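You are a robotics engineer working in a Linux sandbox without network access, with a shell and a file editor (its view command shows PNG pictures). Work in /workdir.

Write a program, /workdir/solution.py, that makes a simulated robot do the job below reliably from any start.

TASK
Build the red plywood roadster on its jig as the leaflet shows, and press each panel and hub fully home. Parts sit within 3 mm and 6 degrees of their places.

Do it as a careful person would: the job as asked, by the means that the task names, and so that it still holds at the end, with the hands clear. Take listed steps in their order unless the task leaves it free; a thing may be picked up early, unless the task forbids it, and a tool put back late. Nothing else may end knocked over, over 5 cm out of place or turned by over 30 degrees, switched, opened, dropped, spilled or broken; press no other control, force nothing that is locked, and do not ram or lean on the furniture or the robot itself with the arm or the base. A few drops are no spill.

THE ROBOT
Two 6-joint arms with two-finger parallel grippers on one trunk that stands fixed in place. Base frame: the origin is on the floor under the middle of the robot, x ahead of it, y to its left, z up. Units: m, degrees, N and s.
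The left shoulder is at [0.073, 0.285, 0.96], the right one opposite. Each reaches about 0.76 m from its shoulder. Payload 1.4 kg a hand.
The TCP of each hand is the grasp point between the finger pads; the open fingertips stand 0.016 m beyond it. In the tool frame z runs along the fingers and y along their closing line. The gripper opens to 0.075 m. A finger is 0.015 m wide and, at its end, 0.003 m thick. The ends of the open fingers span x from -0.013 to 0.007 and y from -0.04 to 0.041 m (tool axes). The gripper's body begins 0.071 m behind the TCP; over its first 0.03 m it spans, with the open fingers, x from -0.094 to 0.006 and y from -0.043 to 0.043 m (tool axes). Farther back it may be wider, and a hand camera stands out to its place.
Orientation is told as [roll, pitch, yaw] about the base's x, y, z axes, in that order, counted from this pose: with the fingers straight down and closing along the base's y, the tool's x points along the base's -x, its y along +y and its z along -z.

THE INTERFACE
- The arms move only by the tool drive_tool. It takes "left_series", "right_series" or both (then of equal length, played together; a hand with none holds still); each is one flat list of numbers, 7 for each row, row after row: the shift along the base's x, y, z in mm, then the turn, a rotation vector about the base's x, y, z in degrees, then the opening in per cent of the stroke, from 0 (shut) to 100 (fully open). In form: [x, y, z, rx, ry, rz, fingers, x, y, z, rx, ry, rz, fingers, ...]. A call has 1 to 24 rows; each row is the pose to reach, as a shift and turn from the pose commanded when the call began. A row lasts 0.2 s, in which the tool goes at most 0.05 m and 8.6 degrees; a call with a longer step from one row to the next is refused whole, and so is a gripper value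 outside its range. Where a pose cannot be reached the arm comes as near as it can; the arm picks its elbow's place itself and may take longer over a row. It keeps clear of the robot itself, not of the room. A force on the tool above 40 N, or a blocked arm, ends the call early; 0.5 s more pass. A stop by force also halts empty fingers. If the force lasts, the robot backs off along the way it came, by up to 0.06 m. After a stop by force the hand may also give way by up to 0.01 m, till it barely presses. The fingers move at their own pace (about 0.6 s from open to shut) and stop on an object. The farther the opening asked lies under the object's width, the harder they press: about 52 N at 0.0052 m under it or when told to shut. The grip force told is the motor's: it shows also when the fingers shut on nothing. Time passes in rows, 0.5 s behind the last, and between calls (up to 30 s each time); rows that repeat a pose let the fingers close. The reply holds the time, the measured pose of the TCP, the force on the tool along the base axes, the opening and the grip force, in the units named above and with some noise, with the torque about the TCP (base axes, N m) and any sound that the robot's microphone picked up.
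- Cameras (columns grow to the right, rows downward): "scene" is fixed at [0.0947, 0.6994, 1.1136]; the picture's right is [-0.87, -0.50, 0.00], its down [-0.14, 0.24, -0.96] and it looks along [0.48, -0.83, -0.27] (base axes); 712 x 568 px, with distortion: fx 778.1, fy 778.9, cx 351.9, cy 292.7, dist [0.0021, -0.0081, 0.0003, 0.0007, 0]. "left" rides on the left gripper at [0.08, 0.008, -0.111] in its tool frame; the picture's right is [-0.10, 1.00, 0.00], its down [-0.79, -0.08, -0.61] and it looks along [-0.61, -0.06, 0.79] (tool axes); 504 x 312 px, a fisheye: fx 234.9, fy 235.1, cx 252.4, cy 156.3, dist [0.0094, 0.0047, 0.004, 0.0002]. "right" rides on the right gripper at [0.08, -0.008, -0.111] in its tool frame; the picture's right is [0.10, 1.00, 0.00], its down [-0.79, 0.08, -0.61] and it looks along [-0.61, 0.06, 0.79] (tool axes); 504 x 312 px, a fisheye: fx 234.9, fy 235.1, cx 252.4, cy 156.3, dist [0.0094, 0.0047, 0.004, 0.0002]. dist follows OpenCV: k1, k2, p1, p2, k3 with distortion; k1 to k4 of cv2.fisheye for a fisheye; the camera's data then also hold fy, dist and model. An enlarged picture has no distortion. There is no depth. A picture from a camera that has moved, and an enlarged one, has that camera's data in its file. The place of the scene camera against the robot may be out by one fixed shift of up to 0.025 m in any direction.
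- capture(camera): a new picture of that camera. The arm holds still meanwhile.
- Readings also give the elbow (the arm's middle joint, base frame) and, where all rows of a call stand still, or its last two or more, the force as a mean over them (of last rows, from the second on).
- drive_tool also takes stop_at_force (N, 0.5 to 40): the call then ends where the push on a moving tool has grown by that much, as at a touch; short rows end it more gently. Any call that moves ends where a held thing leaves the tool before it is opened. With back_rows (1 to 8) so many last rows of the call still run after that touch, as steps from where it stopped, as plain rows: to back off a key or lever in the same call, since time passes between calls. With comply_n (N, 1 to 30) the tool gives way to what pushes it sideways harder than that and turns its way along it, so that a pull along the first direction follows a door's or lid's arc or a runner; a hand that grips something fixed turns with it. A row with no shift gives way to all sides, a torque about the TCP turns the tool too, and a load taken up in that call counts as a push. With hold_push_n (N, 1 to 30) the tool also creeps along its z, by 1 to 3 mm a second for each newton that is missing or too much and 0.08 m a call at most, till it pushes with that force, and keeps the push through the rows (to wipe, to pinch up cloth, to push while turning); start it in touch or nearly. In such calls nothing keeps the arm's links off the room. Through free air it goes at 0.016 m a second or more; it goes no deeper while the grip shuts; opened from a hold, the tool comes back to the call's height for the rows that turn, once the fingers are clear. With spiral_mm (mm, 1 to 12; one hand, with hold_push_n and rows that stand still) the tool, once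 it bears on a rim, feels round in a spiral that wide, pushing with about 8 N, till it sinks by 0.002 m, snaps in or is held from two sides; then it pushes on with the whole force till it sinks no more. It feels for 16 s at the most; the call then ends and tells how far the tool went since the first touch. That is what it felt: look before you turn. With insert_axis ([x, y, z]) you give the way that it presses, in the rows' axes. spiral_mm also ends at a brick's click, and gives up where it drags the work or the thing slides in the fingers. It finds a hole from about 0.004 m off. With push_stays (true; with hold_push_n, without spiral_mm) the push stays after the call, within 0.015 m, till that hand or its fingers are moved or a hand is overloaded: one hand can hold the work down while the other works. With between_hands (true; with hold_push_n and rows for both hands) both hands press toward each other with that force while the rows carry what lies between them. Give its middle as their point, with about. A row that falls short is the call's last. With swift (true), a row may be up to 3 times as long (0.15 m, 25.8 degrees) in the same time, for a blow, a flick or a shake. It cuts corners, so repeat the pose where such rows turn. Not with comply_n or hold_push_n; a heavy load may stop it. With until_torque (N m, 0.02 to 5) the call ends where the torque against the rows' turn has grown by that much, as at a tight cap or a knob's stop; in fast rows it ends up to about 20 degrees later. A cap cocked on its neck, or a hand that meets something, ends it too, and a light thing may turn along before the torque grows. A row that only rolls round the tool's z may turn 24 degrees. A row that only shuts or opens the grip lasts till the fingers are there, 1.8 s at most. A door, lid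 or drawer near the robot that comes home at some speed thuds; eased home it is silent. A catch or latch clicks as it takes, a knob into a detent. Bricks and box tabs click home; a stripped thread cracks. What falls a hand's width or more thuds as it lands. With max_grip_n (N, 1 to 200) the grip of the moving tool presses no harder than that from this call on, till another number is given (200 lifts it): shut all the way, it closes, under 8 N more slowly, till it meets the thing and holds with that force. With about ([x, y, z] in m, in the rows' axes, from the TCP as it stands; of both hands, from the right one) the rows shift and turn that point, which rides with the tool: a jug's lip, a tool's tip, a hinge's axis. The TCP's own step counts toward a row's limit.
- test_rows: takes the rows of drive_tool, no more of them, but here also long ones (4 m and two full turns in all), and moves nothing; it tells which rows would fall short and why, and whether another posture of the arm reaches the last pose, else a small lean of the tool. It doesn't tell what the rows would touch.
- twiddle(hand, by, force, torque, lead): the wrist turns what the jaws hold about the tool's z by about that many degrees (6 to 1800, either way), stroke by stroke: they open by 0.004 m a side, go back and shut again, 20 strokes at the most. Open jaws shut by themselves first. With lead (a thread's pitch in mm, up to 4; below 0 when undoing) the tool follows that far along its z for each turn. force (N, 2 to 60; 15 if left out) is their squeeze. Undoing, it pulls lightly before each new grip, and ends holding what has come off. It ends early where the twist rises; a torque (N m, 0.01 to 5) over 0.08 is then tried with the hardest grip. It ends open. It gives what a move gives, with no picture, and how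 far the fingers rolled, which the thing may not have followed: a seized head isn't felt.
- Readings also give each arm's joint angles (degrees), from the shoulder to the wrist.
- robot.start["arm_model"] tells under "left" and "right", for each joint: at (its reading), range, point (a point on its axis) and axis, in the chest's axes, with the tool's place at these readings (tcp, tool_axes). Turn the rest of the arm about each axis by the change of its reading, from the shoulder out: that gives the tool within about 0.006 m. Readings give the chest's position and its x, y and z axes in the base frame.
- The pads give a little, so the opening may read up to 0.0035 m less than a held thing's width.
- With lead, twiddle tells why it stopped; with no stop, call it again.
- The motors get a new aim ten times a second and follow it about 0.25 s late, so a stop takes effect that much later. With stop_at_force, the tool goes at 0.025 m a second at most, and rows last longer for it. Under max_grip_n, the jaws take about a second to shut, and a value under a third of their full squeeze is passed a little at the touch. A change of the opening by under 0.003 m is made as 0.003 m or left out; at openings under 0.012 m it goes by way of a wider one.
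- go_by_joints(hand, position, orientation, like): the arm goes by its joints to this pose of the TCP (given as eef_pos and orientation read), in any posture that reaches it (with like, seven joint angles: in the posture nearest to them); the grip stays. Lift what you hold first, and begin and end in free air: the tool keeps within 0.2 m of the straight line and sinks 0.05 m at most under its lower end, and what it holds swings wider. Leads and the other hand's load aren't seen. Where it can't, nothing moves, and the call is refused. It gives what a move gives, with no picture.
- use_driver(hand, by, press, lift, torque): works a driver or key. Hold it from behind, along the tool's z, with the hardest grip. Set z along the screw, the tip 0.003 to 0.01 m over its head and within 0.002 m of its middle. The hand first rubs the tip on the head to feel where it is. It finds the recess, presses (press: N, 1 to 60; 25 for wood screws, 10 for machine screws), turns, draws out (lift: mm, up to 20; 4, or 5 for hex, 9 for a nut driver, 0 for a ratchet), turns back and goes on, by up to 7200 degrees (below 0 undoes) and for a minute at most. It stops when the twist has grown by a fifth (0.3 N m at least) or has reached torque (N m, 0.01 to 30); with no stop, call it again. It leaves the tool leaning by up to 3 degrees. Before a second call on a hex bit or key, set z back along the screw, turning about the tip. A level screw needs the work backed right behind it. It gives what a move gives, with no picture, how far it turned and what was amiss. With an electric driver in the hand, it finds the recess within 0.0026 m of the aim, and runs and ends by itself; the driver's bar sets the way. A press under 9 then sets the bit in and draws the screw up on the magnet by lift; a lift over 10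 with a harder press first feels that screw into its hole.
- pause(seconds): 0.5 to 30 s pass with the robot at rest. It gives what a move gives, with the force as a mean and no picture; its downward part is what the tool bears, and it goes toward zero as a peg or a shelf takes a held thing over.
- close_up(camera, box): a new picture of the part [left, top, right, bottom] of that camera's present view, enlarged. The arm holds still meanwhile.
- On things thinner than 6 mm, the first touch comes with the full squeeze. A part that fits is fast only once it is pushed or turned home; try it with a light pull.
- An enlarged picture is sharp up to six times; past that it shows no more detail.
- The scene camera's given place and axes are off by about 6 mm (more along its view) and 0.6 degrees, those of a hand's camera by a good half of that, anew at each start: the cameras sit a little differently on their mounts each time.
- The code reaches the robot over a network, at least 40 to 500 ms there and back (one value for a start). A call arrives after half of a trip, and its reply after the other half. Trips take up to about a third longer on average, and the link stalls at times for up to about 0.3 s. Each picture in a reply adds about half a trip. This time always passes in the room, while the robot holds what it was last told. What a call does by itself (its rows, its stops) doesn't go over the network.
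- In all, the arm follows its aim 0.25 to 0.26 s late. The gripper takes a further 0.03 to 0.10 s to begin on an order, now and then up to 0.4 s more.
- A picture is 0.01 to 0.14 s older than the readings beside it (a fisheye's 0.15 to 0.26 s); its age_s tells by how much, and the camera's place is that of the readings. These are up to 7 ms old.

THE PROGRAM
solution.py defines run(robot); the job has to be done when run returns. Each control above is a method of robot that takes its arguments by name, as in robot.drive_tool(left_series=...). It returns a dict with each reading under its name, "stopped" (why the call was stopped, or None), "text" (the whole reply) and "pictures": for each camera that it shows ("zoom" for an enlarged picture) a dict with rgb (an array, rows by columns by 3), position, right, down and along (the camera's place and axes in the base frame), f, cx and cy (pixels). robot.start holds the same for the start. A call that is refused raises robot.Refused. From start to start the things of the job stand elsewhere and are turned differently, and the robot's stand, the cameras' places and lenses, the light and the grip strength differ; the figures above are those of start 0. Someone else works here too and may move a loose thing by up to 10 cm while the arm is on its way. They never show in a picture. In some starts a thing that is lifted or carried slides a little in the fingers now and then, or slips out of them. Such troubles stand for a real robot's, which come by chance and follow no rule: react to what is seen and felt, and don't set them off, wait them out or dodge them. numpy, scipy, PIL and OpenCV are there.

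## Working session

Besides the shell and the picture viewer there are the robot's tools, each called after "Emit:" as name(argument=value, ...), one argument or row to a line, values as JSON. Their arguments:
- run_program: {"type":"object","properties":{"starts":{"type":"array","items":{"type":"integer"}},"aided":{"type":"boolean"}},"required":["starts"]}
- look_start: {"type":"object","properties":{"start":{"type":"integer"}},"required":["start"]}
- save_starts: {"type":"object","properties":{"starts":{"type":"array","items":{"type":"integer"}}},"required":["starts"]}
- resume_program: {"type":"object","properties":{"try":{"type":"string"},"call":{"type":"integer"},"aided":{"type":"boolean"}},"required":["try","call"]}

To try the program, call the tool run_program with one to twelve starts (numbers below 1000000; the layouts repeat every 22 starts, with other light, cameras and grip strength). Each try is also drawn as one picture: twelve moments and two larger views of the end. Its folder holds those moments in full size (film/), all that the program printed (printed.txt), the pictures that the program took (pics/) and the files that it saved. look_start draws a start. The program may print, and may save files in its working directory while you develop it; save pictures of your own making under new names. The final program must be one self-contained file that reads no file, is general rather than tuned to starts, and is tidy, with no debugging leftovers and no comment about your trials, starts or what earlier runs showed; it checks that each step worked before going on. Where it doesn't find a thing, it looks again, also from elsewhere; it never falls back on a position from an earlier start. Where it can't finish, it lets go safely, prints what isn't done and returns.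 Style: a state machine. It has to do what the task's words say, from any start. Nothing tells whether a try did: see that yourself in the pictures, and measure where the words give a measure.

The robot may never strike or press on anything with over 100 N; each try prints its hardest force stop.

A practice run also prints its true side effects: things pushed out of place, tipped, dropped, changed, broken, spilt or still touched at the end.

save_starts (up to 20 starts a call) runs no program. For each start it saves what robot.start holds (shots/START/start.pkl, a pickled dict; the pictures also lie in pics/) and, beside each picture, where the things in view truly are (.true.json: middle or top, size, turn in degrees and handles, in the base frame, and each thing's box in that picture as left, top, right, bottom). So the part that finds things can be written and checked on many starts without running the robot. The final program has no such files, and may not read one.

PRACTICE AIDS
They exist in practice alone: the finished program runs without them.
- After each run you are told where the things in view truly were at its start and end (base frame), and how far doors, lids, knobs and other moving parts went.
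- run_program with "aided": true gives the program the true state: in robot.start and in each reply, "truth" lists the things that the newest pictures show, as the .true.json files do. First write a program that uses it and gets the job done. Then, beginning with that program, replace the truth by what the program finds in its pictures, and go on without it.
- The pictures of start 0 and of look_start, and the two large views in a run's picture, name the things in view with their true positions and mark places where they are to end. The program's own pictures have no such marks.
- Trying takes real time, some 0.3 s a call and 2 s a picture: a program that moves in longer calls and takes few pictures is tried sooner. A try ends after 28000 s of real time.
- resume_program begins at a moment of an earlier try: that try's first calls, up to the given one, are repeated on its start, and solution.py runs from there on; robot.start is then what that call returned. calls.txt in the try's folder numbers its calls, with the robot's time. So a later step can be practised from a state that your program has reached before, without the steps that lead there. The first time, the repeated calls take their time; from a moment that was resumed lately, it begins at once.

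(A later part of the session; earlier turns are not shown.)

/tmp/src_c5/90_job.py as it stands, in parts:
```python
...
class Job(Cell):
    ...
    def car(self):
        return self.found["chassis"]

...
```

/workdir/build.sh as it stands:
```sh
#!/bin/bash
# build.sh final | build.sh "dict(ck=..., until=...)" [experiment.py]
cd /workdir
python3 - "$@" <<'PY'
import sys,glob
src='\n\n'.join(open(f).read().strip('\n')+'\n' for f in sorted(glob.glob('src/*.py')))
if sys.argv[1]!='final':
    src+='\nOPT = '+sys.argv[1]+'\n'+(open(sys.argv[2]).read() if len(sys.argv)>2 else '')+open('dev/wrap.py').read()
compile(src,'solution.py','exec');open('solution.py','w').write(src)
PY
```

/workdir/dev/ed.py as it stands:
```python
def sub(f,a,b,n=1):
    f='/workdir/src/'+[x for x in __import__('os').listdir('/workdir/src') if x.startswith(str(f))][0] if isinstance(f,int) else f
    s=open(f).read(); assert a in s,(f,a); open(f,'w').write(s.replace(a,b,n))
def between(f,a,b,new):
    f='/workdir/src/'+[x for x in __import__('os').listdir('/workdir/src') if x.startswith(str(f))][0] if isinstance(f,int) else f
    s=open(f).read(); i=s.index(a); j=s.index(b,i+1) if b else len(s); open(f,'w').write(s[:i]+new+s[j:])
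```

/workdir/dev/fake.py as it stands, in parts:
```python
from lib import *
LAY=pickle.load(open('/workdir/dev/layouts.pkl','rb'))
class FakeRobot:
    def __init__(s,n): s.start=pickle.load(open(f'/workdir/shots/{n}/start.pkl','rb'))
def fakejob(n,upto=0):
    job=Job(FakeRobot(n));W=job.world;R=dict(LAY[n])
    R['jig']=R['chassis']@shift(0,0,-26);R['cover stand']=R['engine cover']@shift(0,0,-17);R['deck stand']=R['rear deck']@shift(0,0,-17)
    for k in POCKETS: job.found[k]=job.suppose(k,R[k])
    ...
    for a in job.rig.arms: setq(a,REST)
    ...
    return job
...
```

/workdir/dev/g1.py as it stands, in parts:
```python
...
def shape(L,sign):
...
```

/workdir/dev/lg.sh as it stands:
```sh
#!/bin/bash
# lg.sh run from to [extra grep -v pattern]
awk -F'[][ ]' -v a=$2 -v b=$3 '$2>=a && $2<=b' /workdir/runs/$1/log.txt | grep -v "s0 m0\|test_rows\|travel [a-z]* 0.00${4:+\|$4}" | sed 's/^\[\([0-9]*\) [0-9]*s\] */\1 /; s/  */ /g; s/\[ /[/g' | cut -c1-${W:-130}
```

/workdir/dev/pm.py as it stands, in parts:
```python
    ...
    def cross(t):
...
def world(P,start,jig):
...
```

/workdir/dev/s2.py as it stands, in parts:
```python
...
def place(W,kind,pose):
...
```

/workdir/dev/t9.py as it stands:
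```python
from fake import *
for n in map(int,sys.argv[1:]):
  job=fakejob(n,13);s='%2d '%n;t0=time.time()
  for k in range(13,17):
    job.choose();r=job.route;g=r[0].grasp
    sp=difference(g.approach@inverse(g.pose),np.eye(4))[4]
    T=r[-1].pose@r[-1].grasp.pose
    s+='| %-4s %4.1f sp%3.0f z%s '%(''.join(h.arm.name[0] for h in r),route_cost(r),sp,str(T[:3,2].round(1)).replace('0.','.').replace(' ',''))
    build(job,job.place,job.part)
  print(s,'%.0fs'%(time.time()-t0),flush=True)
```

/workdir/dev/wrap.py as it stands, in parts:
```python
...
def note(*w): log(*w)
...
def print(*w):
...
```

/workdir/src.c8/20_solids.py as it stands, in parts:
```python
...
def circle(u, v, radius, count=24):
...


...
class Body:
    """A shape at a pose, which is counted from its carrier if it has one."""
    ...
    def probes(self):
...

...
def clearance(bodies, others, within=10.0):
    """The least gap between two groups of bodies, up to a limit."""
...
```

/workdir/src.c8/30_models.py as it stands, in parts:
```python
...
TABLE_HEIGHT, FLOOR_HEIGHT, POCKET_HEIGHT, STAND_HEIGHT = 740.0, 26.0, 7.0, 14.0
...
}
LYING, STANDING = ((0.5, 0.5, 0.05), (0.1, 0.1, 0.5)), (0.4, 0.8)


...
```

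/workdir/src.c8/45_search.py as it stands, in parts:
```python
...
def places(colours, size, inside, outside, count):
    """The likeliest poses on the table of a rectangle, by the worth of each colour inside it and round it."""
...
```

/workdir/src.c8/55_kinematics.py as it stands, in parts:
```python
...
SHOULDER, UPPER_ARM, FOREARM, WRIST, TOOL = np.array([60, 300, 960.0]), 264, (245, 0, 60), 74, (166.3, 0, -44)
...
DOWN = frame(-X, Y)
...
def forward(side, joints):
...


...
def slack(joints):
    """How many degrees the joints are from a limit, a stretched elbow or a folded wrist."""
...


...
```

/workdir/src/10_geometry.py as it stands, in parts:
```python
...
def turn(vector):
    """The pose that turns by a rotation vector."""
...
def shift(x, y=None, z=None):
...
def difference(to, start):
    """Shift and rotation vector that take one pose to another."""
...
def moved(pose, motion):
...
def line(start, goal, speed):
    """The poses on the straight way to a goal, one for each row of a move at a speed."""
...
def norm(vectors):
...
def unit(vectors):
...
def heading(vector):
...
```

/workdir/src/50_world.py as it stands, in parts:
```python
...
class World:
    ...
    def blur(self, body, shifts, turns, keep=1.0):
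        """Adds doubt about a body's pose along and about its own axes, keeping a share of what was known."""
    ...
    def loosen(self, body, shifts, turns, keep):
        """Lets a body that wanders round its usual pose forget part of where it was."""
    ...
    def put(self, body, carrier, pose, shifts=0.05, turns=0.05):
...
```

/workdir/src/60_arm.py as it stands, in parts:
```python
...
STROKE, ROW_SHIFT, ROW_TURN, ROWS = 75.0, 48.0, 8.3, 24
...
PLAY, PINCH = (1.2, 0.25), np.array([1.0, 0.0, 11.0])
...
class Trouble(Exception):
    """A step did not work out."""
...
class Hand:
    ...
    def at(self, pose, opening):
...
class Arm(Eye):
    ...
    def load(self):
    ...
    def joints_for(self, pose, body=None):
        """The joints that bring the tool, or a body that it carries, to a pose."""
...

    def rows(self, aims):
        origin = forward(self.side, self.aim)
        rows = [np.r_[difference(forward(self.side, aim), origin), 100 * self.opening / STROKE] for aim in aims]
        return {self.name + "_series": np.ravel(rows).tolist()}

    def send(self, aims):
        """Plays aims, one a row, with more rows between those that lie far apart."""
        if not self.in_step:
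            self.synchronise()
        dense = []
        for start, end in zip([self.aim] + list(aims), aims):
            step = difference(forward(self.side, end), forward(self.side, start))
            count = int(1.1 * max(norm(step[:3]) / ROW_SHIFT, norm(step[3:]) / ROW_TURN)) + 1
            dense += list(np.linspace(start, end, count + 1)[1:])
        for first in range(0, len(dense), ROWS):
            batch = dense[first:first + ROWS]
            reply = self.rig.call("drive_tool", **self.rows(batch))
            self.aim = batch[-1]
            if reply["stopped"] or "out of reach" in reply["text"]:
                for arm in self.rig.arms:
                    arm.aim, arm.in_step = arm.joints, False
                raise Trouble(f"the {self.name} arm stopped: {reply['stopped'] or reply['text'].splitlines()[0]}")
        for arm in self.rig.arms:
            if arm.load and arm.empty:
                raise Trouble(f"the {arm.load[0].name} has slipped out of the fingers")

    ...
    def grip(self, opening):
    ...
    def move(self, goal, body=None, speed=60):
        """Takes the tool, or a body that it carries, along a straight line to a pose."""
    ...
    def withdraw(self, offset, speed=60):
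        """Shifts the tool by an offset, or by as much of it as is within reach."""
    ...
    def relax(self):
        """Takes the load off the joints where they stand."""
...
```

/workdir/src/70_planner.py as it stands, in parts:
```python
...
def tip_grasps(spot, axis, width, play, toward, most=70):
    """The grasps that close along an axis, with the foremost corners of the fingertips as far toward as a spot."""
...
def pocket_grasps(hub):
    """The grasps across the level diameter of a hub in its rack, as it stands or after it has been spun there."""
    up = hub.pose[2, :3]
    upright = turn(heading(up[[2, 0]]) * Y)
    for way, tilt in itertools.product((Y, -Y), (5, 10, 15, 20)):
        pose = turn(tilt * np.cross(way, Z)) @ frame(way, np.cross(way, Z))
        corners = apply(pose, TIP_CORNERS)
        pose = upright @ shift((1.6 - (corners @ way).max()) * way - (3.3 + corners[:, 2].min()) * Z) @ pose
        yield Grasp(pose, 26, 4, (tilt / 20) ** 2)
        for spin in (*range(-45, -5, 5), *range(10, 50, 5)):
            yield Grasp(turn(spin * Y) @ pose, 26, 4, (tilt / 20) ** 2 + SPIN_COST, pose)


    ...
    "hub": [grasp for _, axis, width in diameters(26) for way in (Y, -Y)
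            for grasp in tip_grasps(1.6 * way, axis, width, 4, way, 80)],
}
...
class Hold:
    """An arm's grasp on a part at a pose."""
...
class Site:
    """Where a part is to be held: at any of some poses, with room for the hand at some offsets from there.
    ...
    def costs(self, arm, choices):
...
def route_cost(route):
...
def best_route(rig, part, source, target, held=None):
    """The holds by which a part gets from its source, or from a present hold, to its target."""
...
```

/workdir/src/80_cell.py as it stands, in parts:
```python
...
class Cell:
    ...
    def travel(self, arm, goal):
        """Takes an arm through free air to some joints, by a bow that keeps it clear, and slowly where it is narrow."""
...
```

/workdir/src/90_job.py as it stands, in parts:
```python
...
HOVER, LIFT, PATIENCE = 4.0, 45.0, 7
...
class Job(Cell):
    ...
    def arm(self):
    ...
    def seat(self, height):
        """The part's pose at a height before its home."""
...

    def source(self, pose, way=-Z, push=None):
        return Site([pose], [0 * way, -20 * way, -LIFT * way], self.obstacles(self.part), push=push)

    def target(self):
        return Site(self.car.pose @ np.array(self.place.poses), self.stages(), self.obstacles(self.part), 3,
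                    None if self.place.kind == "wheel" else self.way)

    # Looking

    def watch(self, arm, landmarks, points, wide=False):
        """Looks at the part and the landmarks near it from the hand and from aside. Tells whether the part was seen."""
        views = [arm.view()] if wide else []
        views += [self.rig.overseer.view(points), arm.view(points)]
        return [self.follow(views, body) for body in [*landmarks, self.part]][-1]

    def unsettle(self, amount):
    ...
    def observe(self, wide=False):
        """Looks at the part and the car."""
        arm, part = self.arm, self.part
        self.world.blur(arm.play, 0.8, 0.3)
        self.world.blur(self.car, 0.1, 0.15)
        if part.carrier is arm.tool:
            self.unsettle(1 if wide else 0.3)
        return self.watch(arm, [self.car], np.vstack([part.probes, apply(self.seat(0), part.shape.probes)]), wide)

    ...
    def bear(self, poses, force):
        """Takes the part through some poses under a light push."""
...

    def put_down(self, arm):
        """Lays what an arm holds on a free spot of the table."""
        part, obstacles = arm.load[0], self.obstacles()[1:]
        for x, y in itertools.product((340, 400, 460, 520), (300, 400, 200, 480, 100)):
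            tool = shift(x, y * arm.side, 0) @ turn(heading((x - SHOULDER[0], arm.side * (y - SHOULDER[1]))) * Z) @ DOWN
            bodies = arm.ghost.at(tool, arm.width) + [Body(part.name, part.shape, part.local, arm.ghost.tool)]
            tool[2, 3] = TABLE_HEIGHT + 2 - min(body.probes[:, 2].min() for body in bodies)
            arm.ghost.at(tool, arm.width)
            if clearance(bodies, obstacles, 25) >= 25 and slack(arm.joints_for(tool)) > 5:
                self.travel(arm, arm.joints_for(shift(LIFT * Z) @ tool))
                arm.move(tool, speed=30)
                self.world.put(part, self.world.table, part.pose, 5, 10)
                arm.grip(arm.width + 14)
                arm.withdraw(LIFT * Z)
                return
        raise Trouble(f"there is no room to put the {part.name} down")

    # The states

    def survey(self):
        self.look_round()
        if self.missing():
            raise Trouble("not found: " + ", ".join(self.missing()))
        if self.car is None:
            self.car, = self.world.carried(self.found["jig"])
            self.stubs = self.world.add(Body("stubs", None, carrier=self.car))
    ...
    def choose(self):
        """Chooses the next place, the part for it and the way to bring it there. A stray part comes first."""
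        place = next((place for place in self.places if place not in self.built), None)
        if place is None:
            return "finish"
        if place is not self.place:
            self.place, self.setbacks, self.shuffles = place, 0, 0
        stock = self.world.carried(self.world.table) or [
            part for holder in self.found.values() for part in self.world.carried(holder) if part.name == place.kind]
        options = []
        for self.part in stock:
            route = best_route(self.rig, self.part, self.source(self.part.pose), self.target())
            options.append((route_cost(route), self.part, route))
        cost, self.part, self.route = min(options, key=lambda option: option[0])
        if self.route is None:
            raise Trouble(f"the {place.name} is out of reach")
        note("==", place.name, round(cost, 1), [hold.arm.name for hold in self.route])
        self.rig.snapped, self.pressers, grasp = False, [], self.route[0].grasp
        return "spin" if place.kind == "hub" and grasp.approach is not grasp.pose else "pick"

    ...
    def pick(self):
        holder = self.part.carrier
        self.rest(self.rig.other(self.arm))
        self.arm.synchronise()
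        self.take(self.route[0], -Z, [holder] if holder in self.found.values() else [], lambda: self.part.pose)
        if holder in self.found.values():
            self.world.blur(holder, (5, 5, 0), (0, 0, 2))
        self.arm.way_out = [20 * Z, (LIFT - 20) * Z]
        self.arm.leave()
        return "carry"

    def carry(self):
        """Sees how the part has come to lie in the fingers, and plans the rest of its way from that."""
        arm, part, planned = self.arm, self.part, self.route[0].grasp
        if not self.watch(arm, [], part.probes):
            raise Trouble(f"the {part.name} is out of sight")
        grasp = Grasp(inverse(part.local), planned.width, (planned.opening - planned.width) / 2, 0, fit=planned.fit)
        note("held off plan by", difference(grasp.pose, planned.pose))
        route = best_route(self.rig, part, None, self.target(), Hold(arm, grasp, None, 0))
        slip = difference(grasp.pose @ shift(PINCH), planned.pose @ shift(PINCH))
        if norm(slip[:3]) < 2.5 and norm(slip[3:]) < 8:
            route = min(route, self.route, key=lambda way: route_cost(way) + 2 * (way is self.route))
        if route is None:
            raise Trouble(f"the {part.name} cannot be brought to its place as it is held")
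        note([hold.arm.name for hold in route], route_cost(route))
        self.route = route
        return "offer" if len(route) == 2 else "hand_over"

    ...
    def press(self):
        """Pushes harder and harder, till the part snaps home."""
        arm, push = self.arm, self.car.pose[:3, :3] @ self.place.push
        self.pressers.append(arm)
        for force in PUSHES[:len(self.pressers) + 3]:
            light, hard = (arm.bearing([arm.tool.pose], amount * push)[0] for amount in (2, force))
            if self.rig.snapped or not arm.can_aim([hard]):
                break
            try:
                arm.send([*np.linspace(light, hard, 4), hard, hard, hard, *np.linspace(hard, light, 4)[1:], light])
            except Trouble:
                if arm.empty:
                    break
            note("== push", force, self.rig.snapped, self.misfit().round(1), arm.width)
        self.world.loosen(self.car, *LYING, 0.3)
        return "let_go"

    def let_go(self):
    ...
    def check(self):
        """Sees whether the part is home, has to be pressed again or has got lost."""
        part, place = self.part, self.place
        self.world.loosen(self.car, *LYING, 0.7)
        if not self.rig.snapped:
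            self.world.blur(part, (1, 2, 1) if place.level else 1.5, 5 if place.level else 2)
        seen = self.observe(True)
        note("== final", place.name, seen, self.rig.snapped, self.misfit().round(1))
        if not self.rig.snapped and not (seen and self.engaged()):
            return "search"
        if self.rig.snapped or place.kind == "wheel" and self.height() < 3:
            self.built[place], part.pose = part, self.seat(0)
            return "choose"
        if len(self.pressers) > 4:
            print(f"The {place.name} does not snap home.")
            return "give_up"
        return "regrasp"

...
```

View /tmp/m.png

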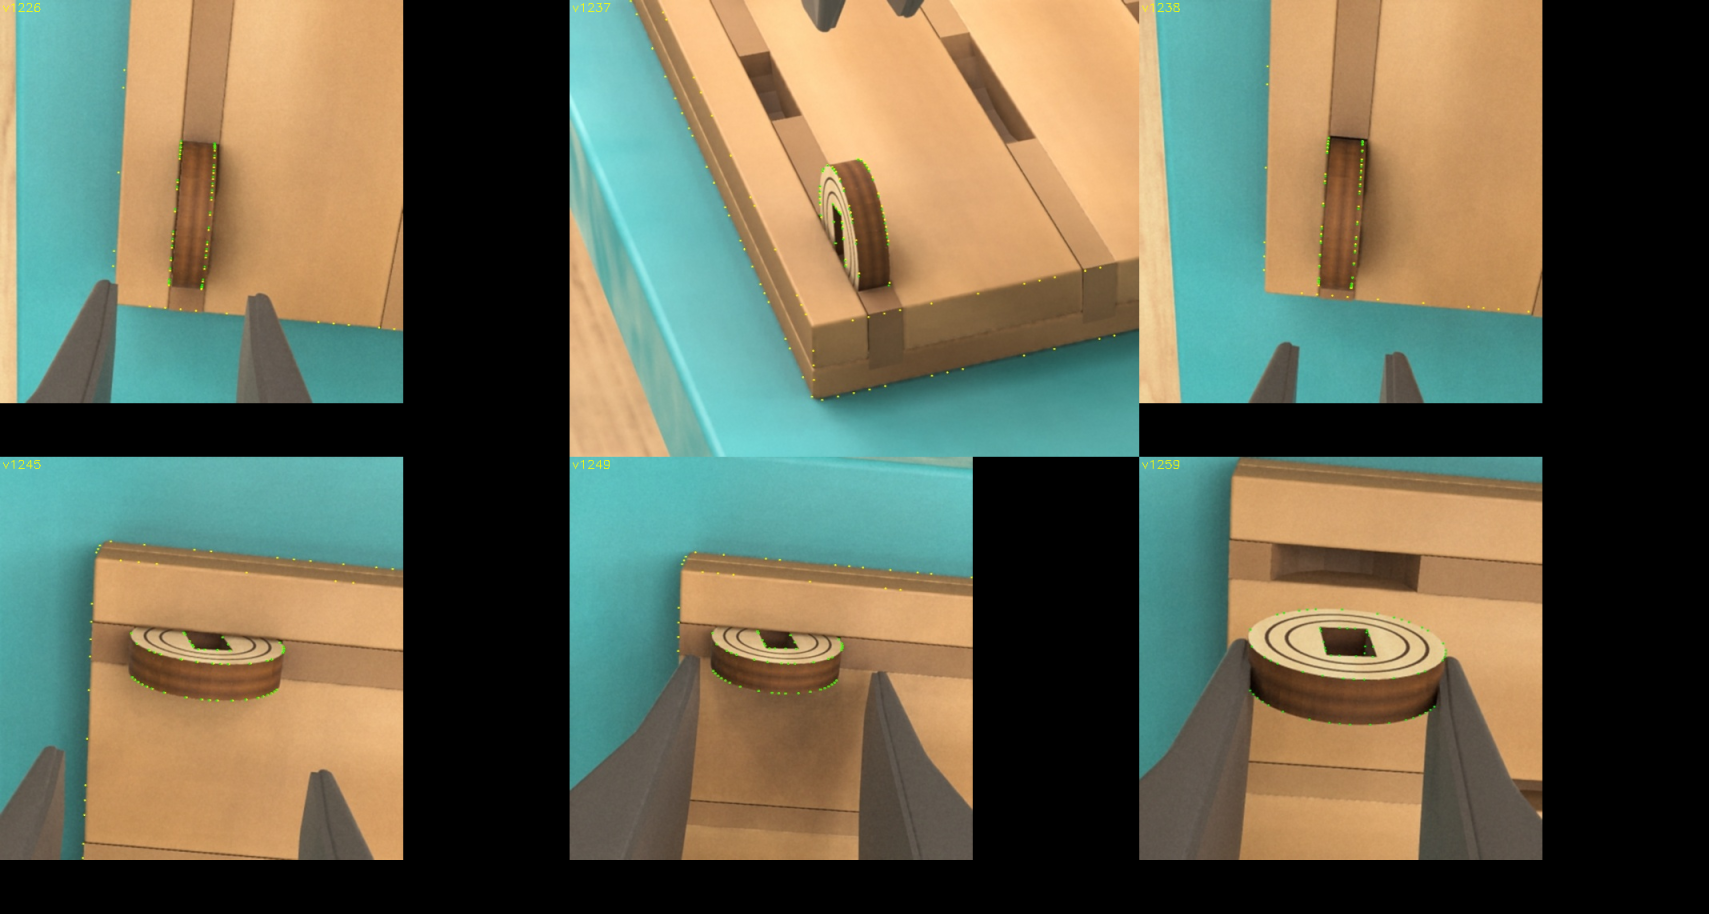

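```bash
cd /workdir/dev; cat > /tmp/e.py <<'E'
from ed import *
between(60,"    def rows(self, aims)","    def send(",'''    def rows(self, aims):
        """The series for some aims, with turns that run on past half a circle."""
        origin, rows = forward(self.side, self.aim), [np.zeros(7)]
        for aim in aims:
            step = difference(forward(self.side, aim), origin)
            step[3:] = min(step[3:], step[3:] - 360 * unit(step[3:]), key=lambda way: norm(way - rows[-1][3:6]))
            rows.append(np.r_[step, 100 * self.opening / STROKE])
        return {self.name + "_series": np.ravel(rows[1:]).tolist()}

''')
sub(70,"shift((1.6 - (corners","shift((1.3 - (corners")
sub(70,"tip_grasps(1.6 * way, axis","tip_grasps(1.3 * way, axis")
sub(70,"(*range(-45, -5, 5), *range(10, 50, 5))","(*range(-50, -5, 5), *range(10, 55, 5))")
between(90,"    def target(self)","    # Looking",'''    def target(self, spare=0):
        """The part's place on the car, with so many mm of reach to spare."""
        stages = self.stages() + [self.stages()[-1] + spare * X] * (spare > 0)
        return Site(self.car.pose @ np.array(self.place.poses), stages, self.obstacles(self.part), 3,
                    None if self.place.kind == "wheel" else self.way)

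''')
sub(90,'''self.source(self.part.pose), self.target())''','''self.source(self.part.pose), self.target(spare))''')
sub(90,'''        options = []
''','''        options, spare = [], (10 if self.shuffles else 25) * (place.kind == "hub")
''')
between(90,"        route = best_route(self.rig, part, None","        if route is None:",'''        target = self.target()
        route = best_route(self.rig, part, None, target, Hold(arm, grasp, None, 0))
        slip = difference(grasp.pose @ shift(PINCH), planned.pose @ shift(PINCH))
        in_reach = len(self.route) > 2 or np.isfinite(target.costs(arm, [grasp]).min())
        if norm(slip[:3]) < 2.5 and norm(slip[3:]) < 8 and in_reach:
            route = min(route, self.route, key=lambda way: route_cost(way) + 2 * (way is self.route))
''')
sub(90,'''        if holder in self.found.values():
            self.world.blur(holder, (5, 5, 0), (0, 0, 2))
''','''        if holder in self.found.values():
            self.world.blur(holder, (5, 5, 0), (0, 0, 2))
        if self.part.name == "hub":
            self.world.blur(self.part, 0.5, (1, 6, 1))
''')
between(90,"    def put_down","    # The states",'''    def put_down(self, arm):
        """Lays what an arm holds on a free spot of the table, as flat as the grasp allows."""
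        part, obstacles = arm.load[0], self.obstacles()[1:]
        normal = (part.local @ part.shape.slabs[0].pose)[:3, 2]
        leans = [turn(angle * axis) @ DOWN for angle in (0, 25, -25, 45, -45) for axis in (X, Y)]
        leans.sort(key=lambda lean: -abs(lean[2, :3] @ normal))
        for lean, x, y in itertools.product(leans, (340, 400, 460, 520), (300, 400, 200, 480, 100)):
            tool = shift(x, y * arm.side, 0) @ turn(heading((x - SHOULDER[0], arm.side * (y - SHOULDER[1]))) * Z) @ lean
            bodies = arm.ghost.at(tool, arm.width + 8) + [Body(part.name, part.shape, part.local, arm.ghost.tool)]
            lowest = [body.probes[:, 2].min() for body in bodies]
            tool[2, 3] = TABLE_HEIGHT + 1.5 - min(lowest)
            arm.ghost.at(tool, arm.width)
            if (lowest[-1] < min(lowest) + 6 and clearance(bodies, obstacles, 25) >= 25
                    and slack(arm.joints_for(np.array([tool, shift(LIFT * Z) @ tool]))).min() > 5):
                self.travel(arm, arm.joints_for(shift(LIFT * Z) @ tool))
                arm.move(tool, speed=30)
                self.world.put(part, self.world.table, part.pose, 5, 10)
                arm.grip(arm.width + 8)
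                arm.withdraw(-LIFT * tool[:3, 2], 30)
                return
        raise Trouble(f"there is no room to put the {part.name} down")

''')
E
cp /tmp/e.py _e.py; python3 _e.py;  (python3 t9.py 0 1 2 3 4 5 6 7 8 9 > /tmp/a.txt 2>&1 &  python3 t9.py 10 11 12 13 14 15 16 17 18 19 > /tmp/b.txt 2>&1; wait); cat /tmp/a.txt /tmp/b.txt | sed 's/z\[[^]]*\]//g'
```

```text
 0 | rr   10.0 sp-50  | rr    9.0 sp 10  | rr    8.5 sp-25  | rr    7.7 sp  0   3s
 1 | ll   11.5 sp 10  | rr   12.2 sp 50  | ll   10.9 sp  0  | rr   18.5 sp 50   15s
 2 | rll  22.6 sp  0  | rr   12.0 sp 50  | rll  24.0 sp  0  | rll  23.3 sp  0   19s
 3 | rr    8.7 sp-30  | rr    6.6 sp  0  | rr    7.0 sp  0  | rr    6.9 sp  0   3s
 4 | ll   16.0 sp 10  | rr   12.1 sp 50  | rll  25.1 sp  0  | rr   17.8 sp 50   20s
 5 | rr    9.2 sp-40  | rr    8.6 sp 10  | rr    8.3 sp-20  | rr    6.8 sp  0   4s
 6 | ll   17.3 sp 25  | rr    9.8 sp 25  | rr   10.0 sp-45  | rr    8.9 sp  0   9s
 7 | rll  23.0 sp  0  | rr    9.8 sp 25  | rr    9.9 sp-45  | rr    8.9 sp  0   10s
 8 | rr    9.4 sp-40  | rr    8.6 sp 10  | rr    8.3 sp-20  | rr    6.8 sp  0   4s
 9 | ll   10.1 sp-10  | ll   11.8 sp-40  | rll  25.6 sp  0  | rr   18.6 sp 50   16s
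10 | rll  23.2 sp  0  | rr    9.9 sp 10  | rr    9.3 sp-35  | rr   10.2 sp  0   12s
11 | rr    9.2 sp-40  | rr    7.0 sp  0  | rr    8.4 sp-20  | rr    8.0 sp  0   3s
12 | ll   14.8 sp 10  | rr   10.0 sp 15  | rr    9.3 sp-35  | rr   10.2 sp  0   12s
13 | ll    9.6 sp-10  | rr   12.3 sp 50  | ll    9.6 sp  0  | ll   13.3 sp-25   12s
14 | ll   10.3 sp-10  | rr   11.1 sp 50  | ll    8.8 sp  0  | rr   14.2 sp 50   10s
15 | ll   12.2 sp 10  | rr   12.0 sp 50  | ll   12.3 sp  0  | rr   17.9 sp 50   18s
16 | rr    9.3 sp-40  | rr    8.7 sp 10  | rr    8.4 sp-20  | rr    6.9 sp  0   3s
17 | ll    8.2 sp  0  | rr   10.3 sp  0  | rr   10.0 sp-45  | rr   14.6 sp-30   11s
18 | rll  24.5 sp  0  | rr   10.0 sp 25  | rr   10.2 sp-45  | rr    9.4 sp  0   10s
19 | rr   10.2 sp-50  | rr    9.0 sp 20  | rr    8.8 sp-25  | rr    7.1 sp  0   1s
```

```bash
cd /workdir; ./build.sh "dict(ck='/workdir/runs/034_start7/ck1001.pkl', set=dict(state='choose',shuffles=0), until='s.state==\"search\"')"
```

```text
(no output)
```

Emit:
resume_program(
  try="034_start7",
  call=1001,
)

```text
start 7: the program ran to its end; ended at 1941 s after 332 calls; force stops 0; side effects: none; picture: runs/036_start7/film.png
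truly, at the start (base frame, m): black road wheel middle [0.459, -0.204, 0.775], turned -90.0 degrees; black road wheel middle [0.458, -0.294, 0.775], turned -90.0 degrees; black road wheel middle [0.501, -0.204, 0.775], turned -90.0 degrees; black road wheel middle [0.5, -0.294, 0.775], turned -90.0 degrees; red body side middle [0.667, 0.244, 0.767], turned -177.0 degrees; red body side middle [0.709, 0.246, 0.767], turned -177.0 degrees; black radiator middle [0.434, 0.265, 0.775], turned -84.0 degrees; red tailboard middle [0.445, 0.166, 0.775], turned -84.0 degrees; pale cross wall middle [0.472, 0.27, 0.775], turned -84.0 degrees; pale cross wall middle [0.482, 0.17, 0.775], turned -84.0 degrees; big windscreen middle [0.522, 0.225, 0.791], turned -84.0 degrees; striped engine cover middle [0.601, -0.169, 0.757], turned -66.0 degrees; red rear deck middle [0.647, -0.345, 0.757], turned -68.0 degrees; pale hub middle [0.417, -0.159, 0.76], turned 90.0 degrees; pale hub middle [0.417, -0.219, 0.76], turned 90.0 degrees; pale hub middle [0.416, -0.279, 0.76], turned 90.0 degrees
truly, at the end (base frame, m): black road wheel middle [0.629, 0.045, 0.773], turned -2.0 degrees; black road wheel middle [0.626, -0.05, 0.773], turned -2.0 degrees; black road wheel middle [0.485, -0.045, 0.773], turned 178.0 degrees; black road wheel middle [0.489, 0.049, 0.773], turned -2.0 degrees; red body side middle [0.563, -0.033, 0.786], turned -92.0 degrees; red body side middle [0.565, 0.033, 0.786], turned -92.0 degrees; black radiator middle [0.454, 0.004, 0.789], turned -92.0 degrees; red tailboard middle [0.66, -0.004, 0.789], turned -92.0 degrees; pale cross wall middle [0.521, 0.001, 0.789], turned -92.0 degrees; pale cross wall middle [0.603, -0.002, 0.789], turned -92.0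 degrees; big windscreen middle [0.549, 0.0, 0.805], turned -92.0 degrees; striped engine cover middle [0.488, 0.002, 0.813], turned -92.0 degrees; red rear deck middle [0.633, -0.003, 0.813], turned -92.0 degrees; pale hub middle [0.485, -0.052, 0.774], turned -3.0 degrees; pale hub middle [0.629, 0.051, 0.774], turned -2.0 degrees; pale hub middle [0.625, -0.057, 0.774], turned 178.0 degrees
The roadster is built.
calls 1333 real 490 sim 1940.5
```

```bash
cd /workdir; dev/sum.sh runs/036_start7 | cut -c1-200; grep -c test_rows runs/036_start7/log.txt; dev/lg.sh 036_start7 1001 1400 "see \|STATE\|servo\|== push.*False" | cut -c1-100 | grep -v "\['" | tail -42
```

```text
## runs/036_start7
 1001 rear left hub 23.00 rll 14* =>[-0. -0.1 -0. -0.1 -0. 0. ]
 1090 rear right hub 10.30 rr spun0+0
 1112 rear right hub 8.30 rr~^.. 26* =>[ 0. 0. -0.1 -0.1 -0. -0.1]
 1182 front left hub 9.60 rr spun-0-0
 1203 front left hub 7.40 rr^^~. 20* =>[-0. 0.1 0. -0. -0. -0. ]
 1269 front right hub 8.40 rr~. 20* =>[ 0. -0.2 -0. -0. 0. -0. ]
0
1020 held off plan by [-1.07 0.26 0.92 -1.45 -1.44 0.21]
1044 == width 24.50 26 [0.27 0.24 0.75 0.33 -0.12 0.41]
1051 held off plan by [-0.09 0.18 -0.2 0.09 -0.11 0.04]
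1074 gate 8.50 [0.1 4.6 0.4 -0. -0.2 0.3] [0.82 0.64 -0.21]
1078 gate end [-0.3 1.1 0.2 0.2 -0.2 0.4] [0.71 2.48 -0.62]
1080 == push 14 True [2.1 -2.4 0.8 -0. -0.8 0.5] 24.50
1090 == final rear left hub True True [-0. -0.1 -0. -0.1 -0. 0. ]
1106 == width 5.00 6 [-0.6 -0.76 -0. 0.09 0.36 -0.01]
1112 spun [0. 0. 0. -20. 0. -0.] [-0.05 -0.27 0.11 -3.54 0.21 -0.02]
1126 == width 24.50 26 [0.43 -0.23 -0.23 0.25 0.27 -0.1 ]
1130 held off plan by [0.56 -0.6 -0.32 0.13 1.69 -0.18]
1153 gate 8.50 [0.9 -7.9 0.8 -0.9 -1.1 -2.6] [1.42 0.24 0.6 ]
1154 swept -1.00 0.50 [-1.3 -7.4 1. -0.5 -0.7 -1.1] [-1.95 -1.68 -1.32]
1157 gate 8.50 [-0.6 -7. 1.1 -1. -1.8 -3.9] [1.62 -1.55 -0.78]
1160 chamfer -1.00 [0.2 -6.4 -1. -0.8 -1.7 -4.3] [-3.8 -1.6 -0.2]
1162 gate 8.50 [-0.2 -4.1 -0.3 -0.8 -1.5 -4.3] [-3.8 -1.6 -0.2]
1166 gate end [0.1 -1.1 0.1 -0.5 -0.5 -0.5] [1.5 -2.32 -0.23]
1172 == push 26 True [1.2 2.7 -2. -0.5 -0.4 -0.7] 24.50
1182 == final rear right hub True True [0. 0. -0.1 -0.1 -0. -0.1]
1197 == width 5.00 6 [0.29 0.8 0.2 -0.28 -0.37 0.29]
1203 spun [0. 0. 0. 40. -0. -0.] [0.02 -0.1 -0.01 -2.27 -0.06 0.24]
1218 == width 24.30 26 [0.32 -0.31 -0.3 0.11 0.13 -0.04]
1222 held off plan by [-0.44 -0.05 -0.01 0.2 -1.65 0.21]
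1237 gate 8.50 [0.4 7. 0.5 0.3 0.1 -0.4] [1.4 4.19 -0.47]
1240 chamfer -1.00 [-0.5 7.7 0.4 0.4 0.1 -0.4] [-1.2 -1.3 -1.6]
1242 gate 8.50 [0. 6.6 0.4 0.2 0.3 -0.7] [-1.2 -1.3 -1.6]
1245 chamfer -1.00 [-0.2 6.2 0.2 0. 0.3 -0.6] [-0.9 -1.7 -0.7]
1247 gate 8.50 [0.3 7.1 -0.2 0.4 0.4 -0.7] [-0.9 -1.7 -0.7]
1248 swept -1.00 0.50 [-3.2 5.3 -0.5 -0.7 0.4 -0.9] [2.3 1.95 -1.16]
1251 gate 8.50 [0. 2.3 0.3 -0.6 0.3 -1.2] [-1.63 1.35 -0.28]
1255 gate end [0.1 1.6 -0.2 -0.1 0.2 -0.3] [0.21 4.75 -0.72]
1259 == push 20 True [0.4 0.3 1. -0. 0.4 0.2] 24.30
1269 == final front left hub True True [-0. 0.1 0. -0. -0. -0. ]
1283 == width 24.50 26 [-0.45 0.21 -0.04 -0.17 -0.07 0.06]
1287 held off plan by [-0.02 0.69 -0.24 -0.19 -0.11 0.14]
1309 gate 8.50 [2. -9. 0.2 -0.2 -0.6 -1. ] [0.31 -1.32 0. ]
1310 swept -1.00 0.50 [-3.6 -4.6 1. 0.5 0.4 0.1] [-0.3 -1.26 -1.42]
1313 gate 8.50 [0.1 -1.7 0.1 0.2 -0.4 1.5] [-2.75 -2.79 -0.8 ]
1316 gate end [0.2 -1.5 -0. -0.5 -0.2 -0.4] [-1.12 -4.42 0.4 ]
1320 == push 20 True [-3.1 1.1 -1.3 -0.4 0.8 -0.8] 24.50
1330 == final front right hub True True [0. -0.2 -0. -0. 0. -0. ]
1333 END
```

View /workdir/runs/036_start7/film.png

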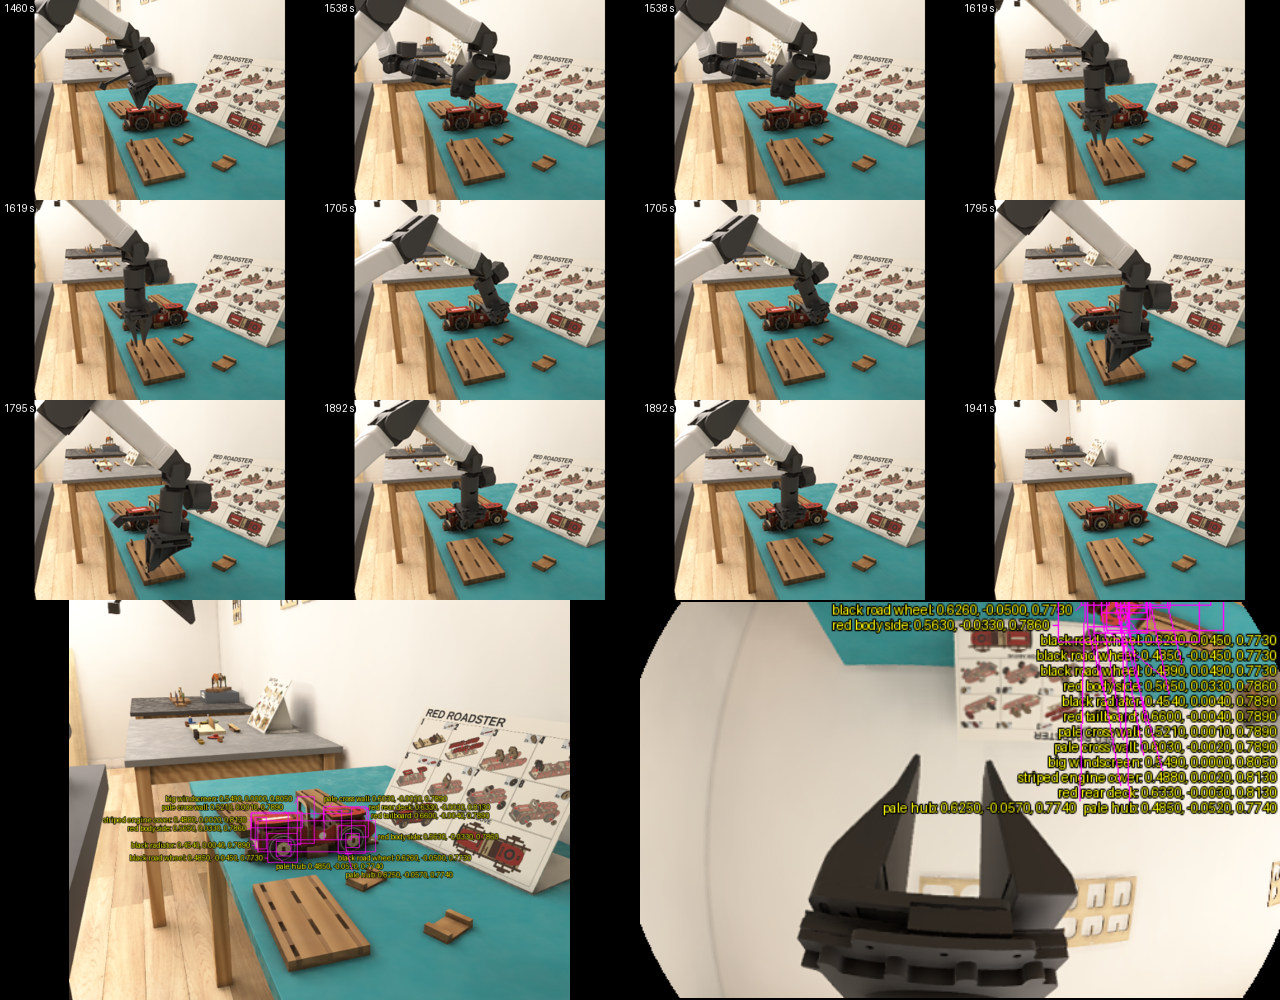

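```bash
cd /workdir; python3 - <<'E'
import json
d=json.load(open('shots/7/pics/000_scene.true.json'))
print({k:(v if not isinstance(v,list) else len(v)) for k,v in d.items()})
print(d['things'][0]); print(sorted({t['name'] for t in d['things']})); print({k for t in d['things'] for k in t})
E
ls runs/036_start7 runs/036_start7/film | grep -v "^v[0-9]\|^ck"
```

```text
{'time_s': 0.0, 'things': 16}
{'name': 'black road wheel', 'centre': [0.459, -0.204, 0.775], 'size': [0.056, 0.056, 0.006], 'yaw': -90.0, 'tilt': 90, 'foot_top_z': [0.746, 0.803], 'box': [311, 380, 330, 431]}
['big windscreen', 'black radiator', 'black road wheel', 'pale cross wall', 'pale hub', 'red body side', 'red rear deck', 'red tailboard', 'striped engine cover']
{'tilt', 'foot_top_z', 'size', 'yaw', 'name', 'box', 'centre'}
runs/036_start7:
calls.txt
data.pkl
film
film.png
log.txt
pics
printed.txt
solution.py

runs/036_start7/film:
00_1460s.png
01_1538s.png
02_1538s.png
03_1619s.png
04_1619s.png
05_1705s.png
06_1705s.png
07_1795s.png
08_1795s.png
09_1892s.png
10_1892s.png
11_1941s.png
```

```bash
cd /workdir; python3 - <<'E'
import cv2
a=cv2.imread('runs/036_start7/film.png')[780:900,220:420]
b=cv2.imread('start0/pics/000_scene.png')
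cv2.imwrite('/tmp/m.png',cv2.hconcat([cv2.resize(a,(947,568),interpolation=cv2.INTER_CUBIC),b]))
E
```

```text
(no output)
```

View /tmp/m.png

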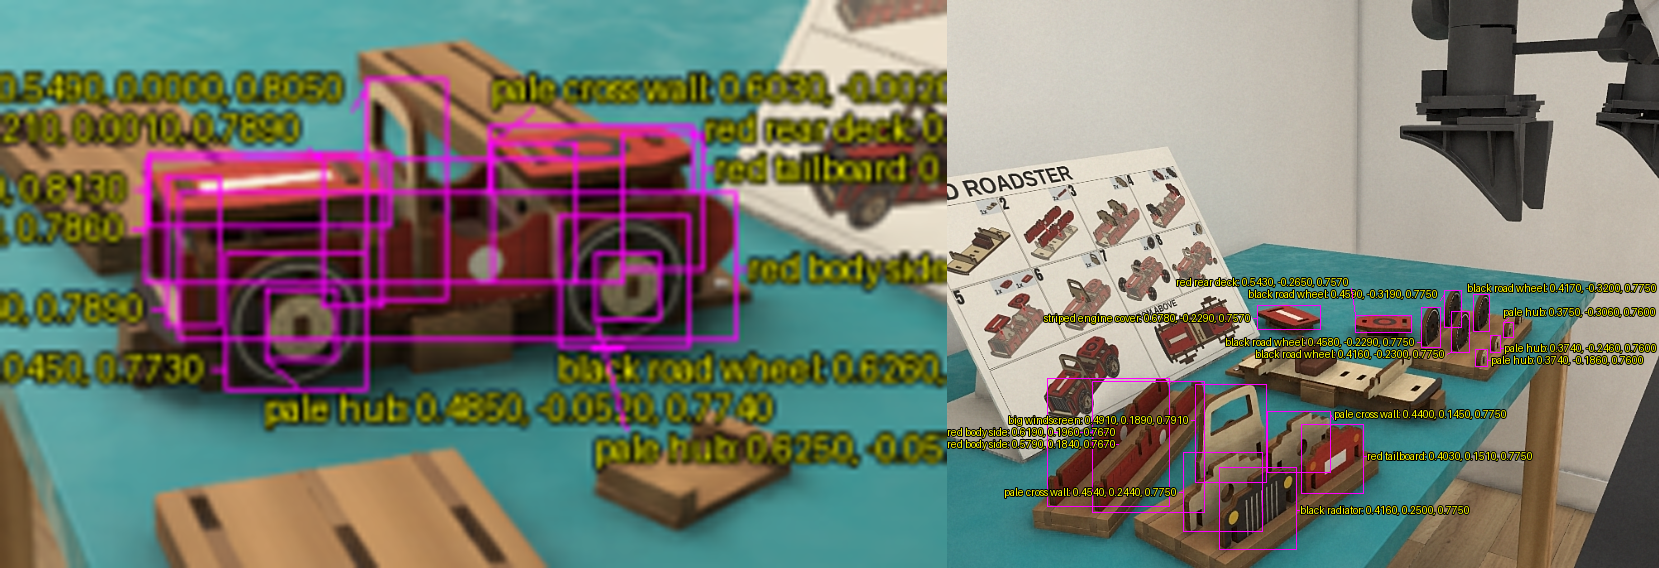

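```bash
cd /workdir/dev; cat > _e.py <<'E'
from ed import *
sub(30,"LYING, STANDING = ((0.5, 0.5, 0.05), (0.1, 0.1, 0.5)), (0.4, 0.8)","LYING, STANDING = ((0.5, 0.5, 0.05), (0.1, 0.1, 0.5)), (0.4, 0.8)\nCAR_PLAY = ((0.6, 0.6, 0.05), (0.1, 0.1, 1.2))")
sub(90,"self.world.loosen(self.car, *LYING, 0.3)\n        return \"let_go\"\n",'''self.world.loosen(self.car, *CAR_PLAY, 0.5)
        return "square_up" if self.rig.snapped and self.place is self.places[-1] else "let_go"

    def square_up(self):
        """Sets the car straight again in the play of its jig, by the last hub."""
        car, part = self.car, self.part
        self.arm.relax()
        for _ in range(4):
            self.observe()
            askew = difference(car.usual, car.local)
            note("askew", askew)
            if abs(askew[5]) < 0.6:
                break
            middle = car.carrier.pose @ car.usual
            self.bear(line(part.pose, moved(part.pose, difference(middle @ self.home, self.seat(0))), 6),
                      0.7 * np.sign(askew[5]) * np.cross(Z, unit(self.home[:3, 3])))
            self.arm.relax()
            self.world.loosen(car, *CAR_PLAY, 0.5)
        return "let_go"
''')
sub(90,"self.world.loosen(self.car, *LYING, 0.7)","self.world.loosen(self.car, *CAR_PLAY, 0.85)")
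sub(90,"self.world.blur(self.car, 0.1, 0.15)","self.world.blur(self.car, 0.1, (0.15, 0.15, 0.6 if self.place.level else 0.15))")
E
python3 _e.py; (python3 sim.py 1 9 > /tmp/a.txt 2>&1 &  python3 sim.py 14 19 > /tmp/b.txt 2>&1; wait); cat /tmp/a.txt /tmp/b.txt | cut -c1-150 | grep -v "| == "; cd ..; ./build.sh "dict(until='s.state==\"search\" and s.setbacks>1')"
```

```text
layout 1 [508. 100.]
The roadster is built.
    63s
layout 9 [509.  99.]
The roadster is built.
    65s
layout 14 [508.  48.]
The roadster is built.
    54s
layout 19 [ 558. -101.]
The roadster is built.
    43s
```

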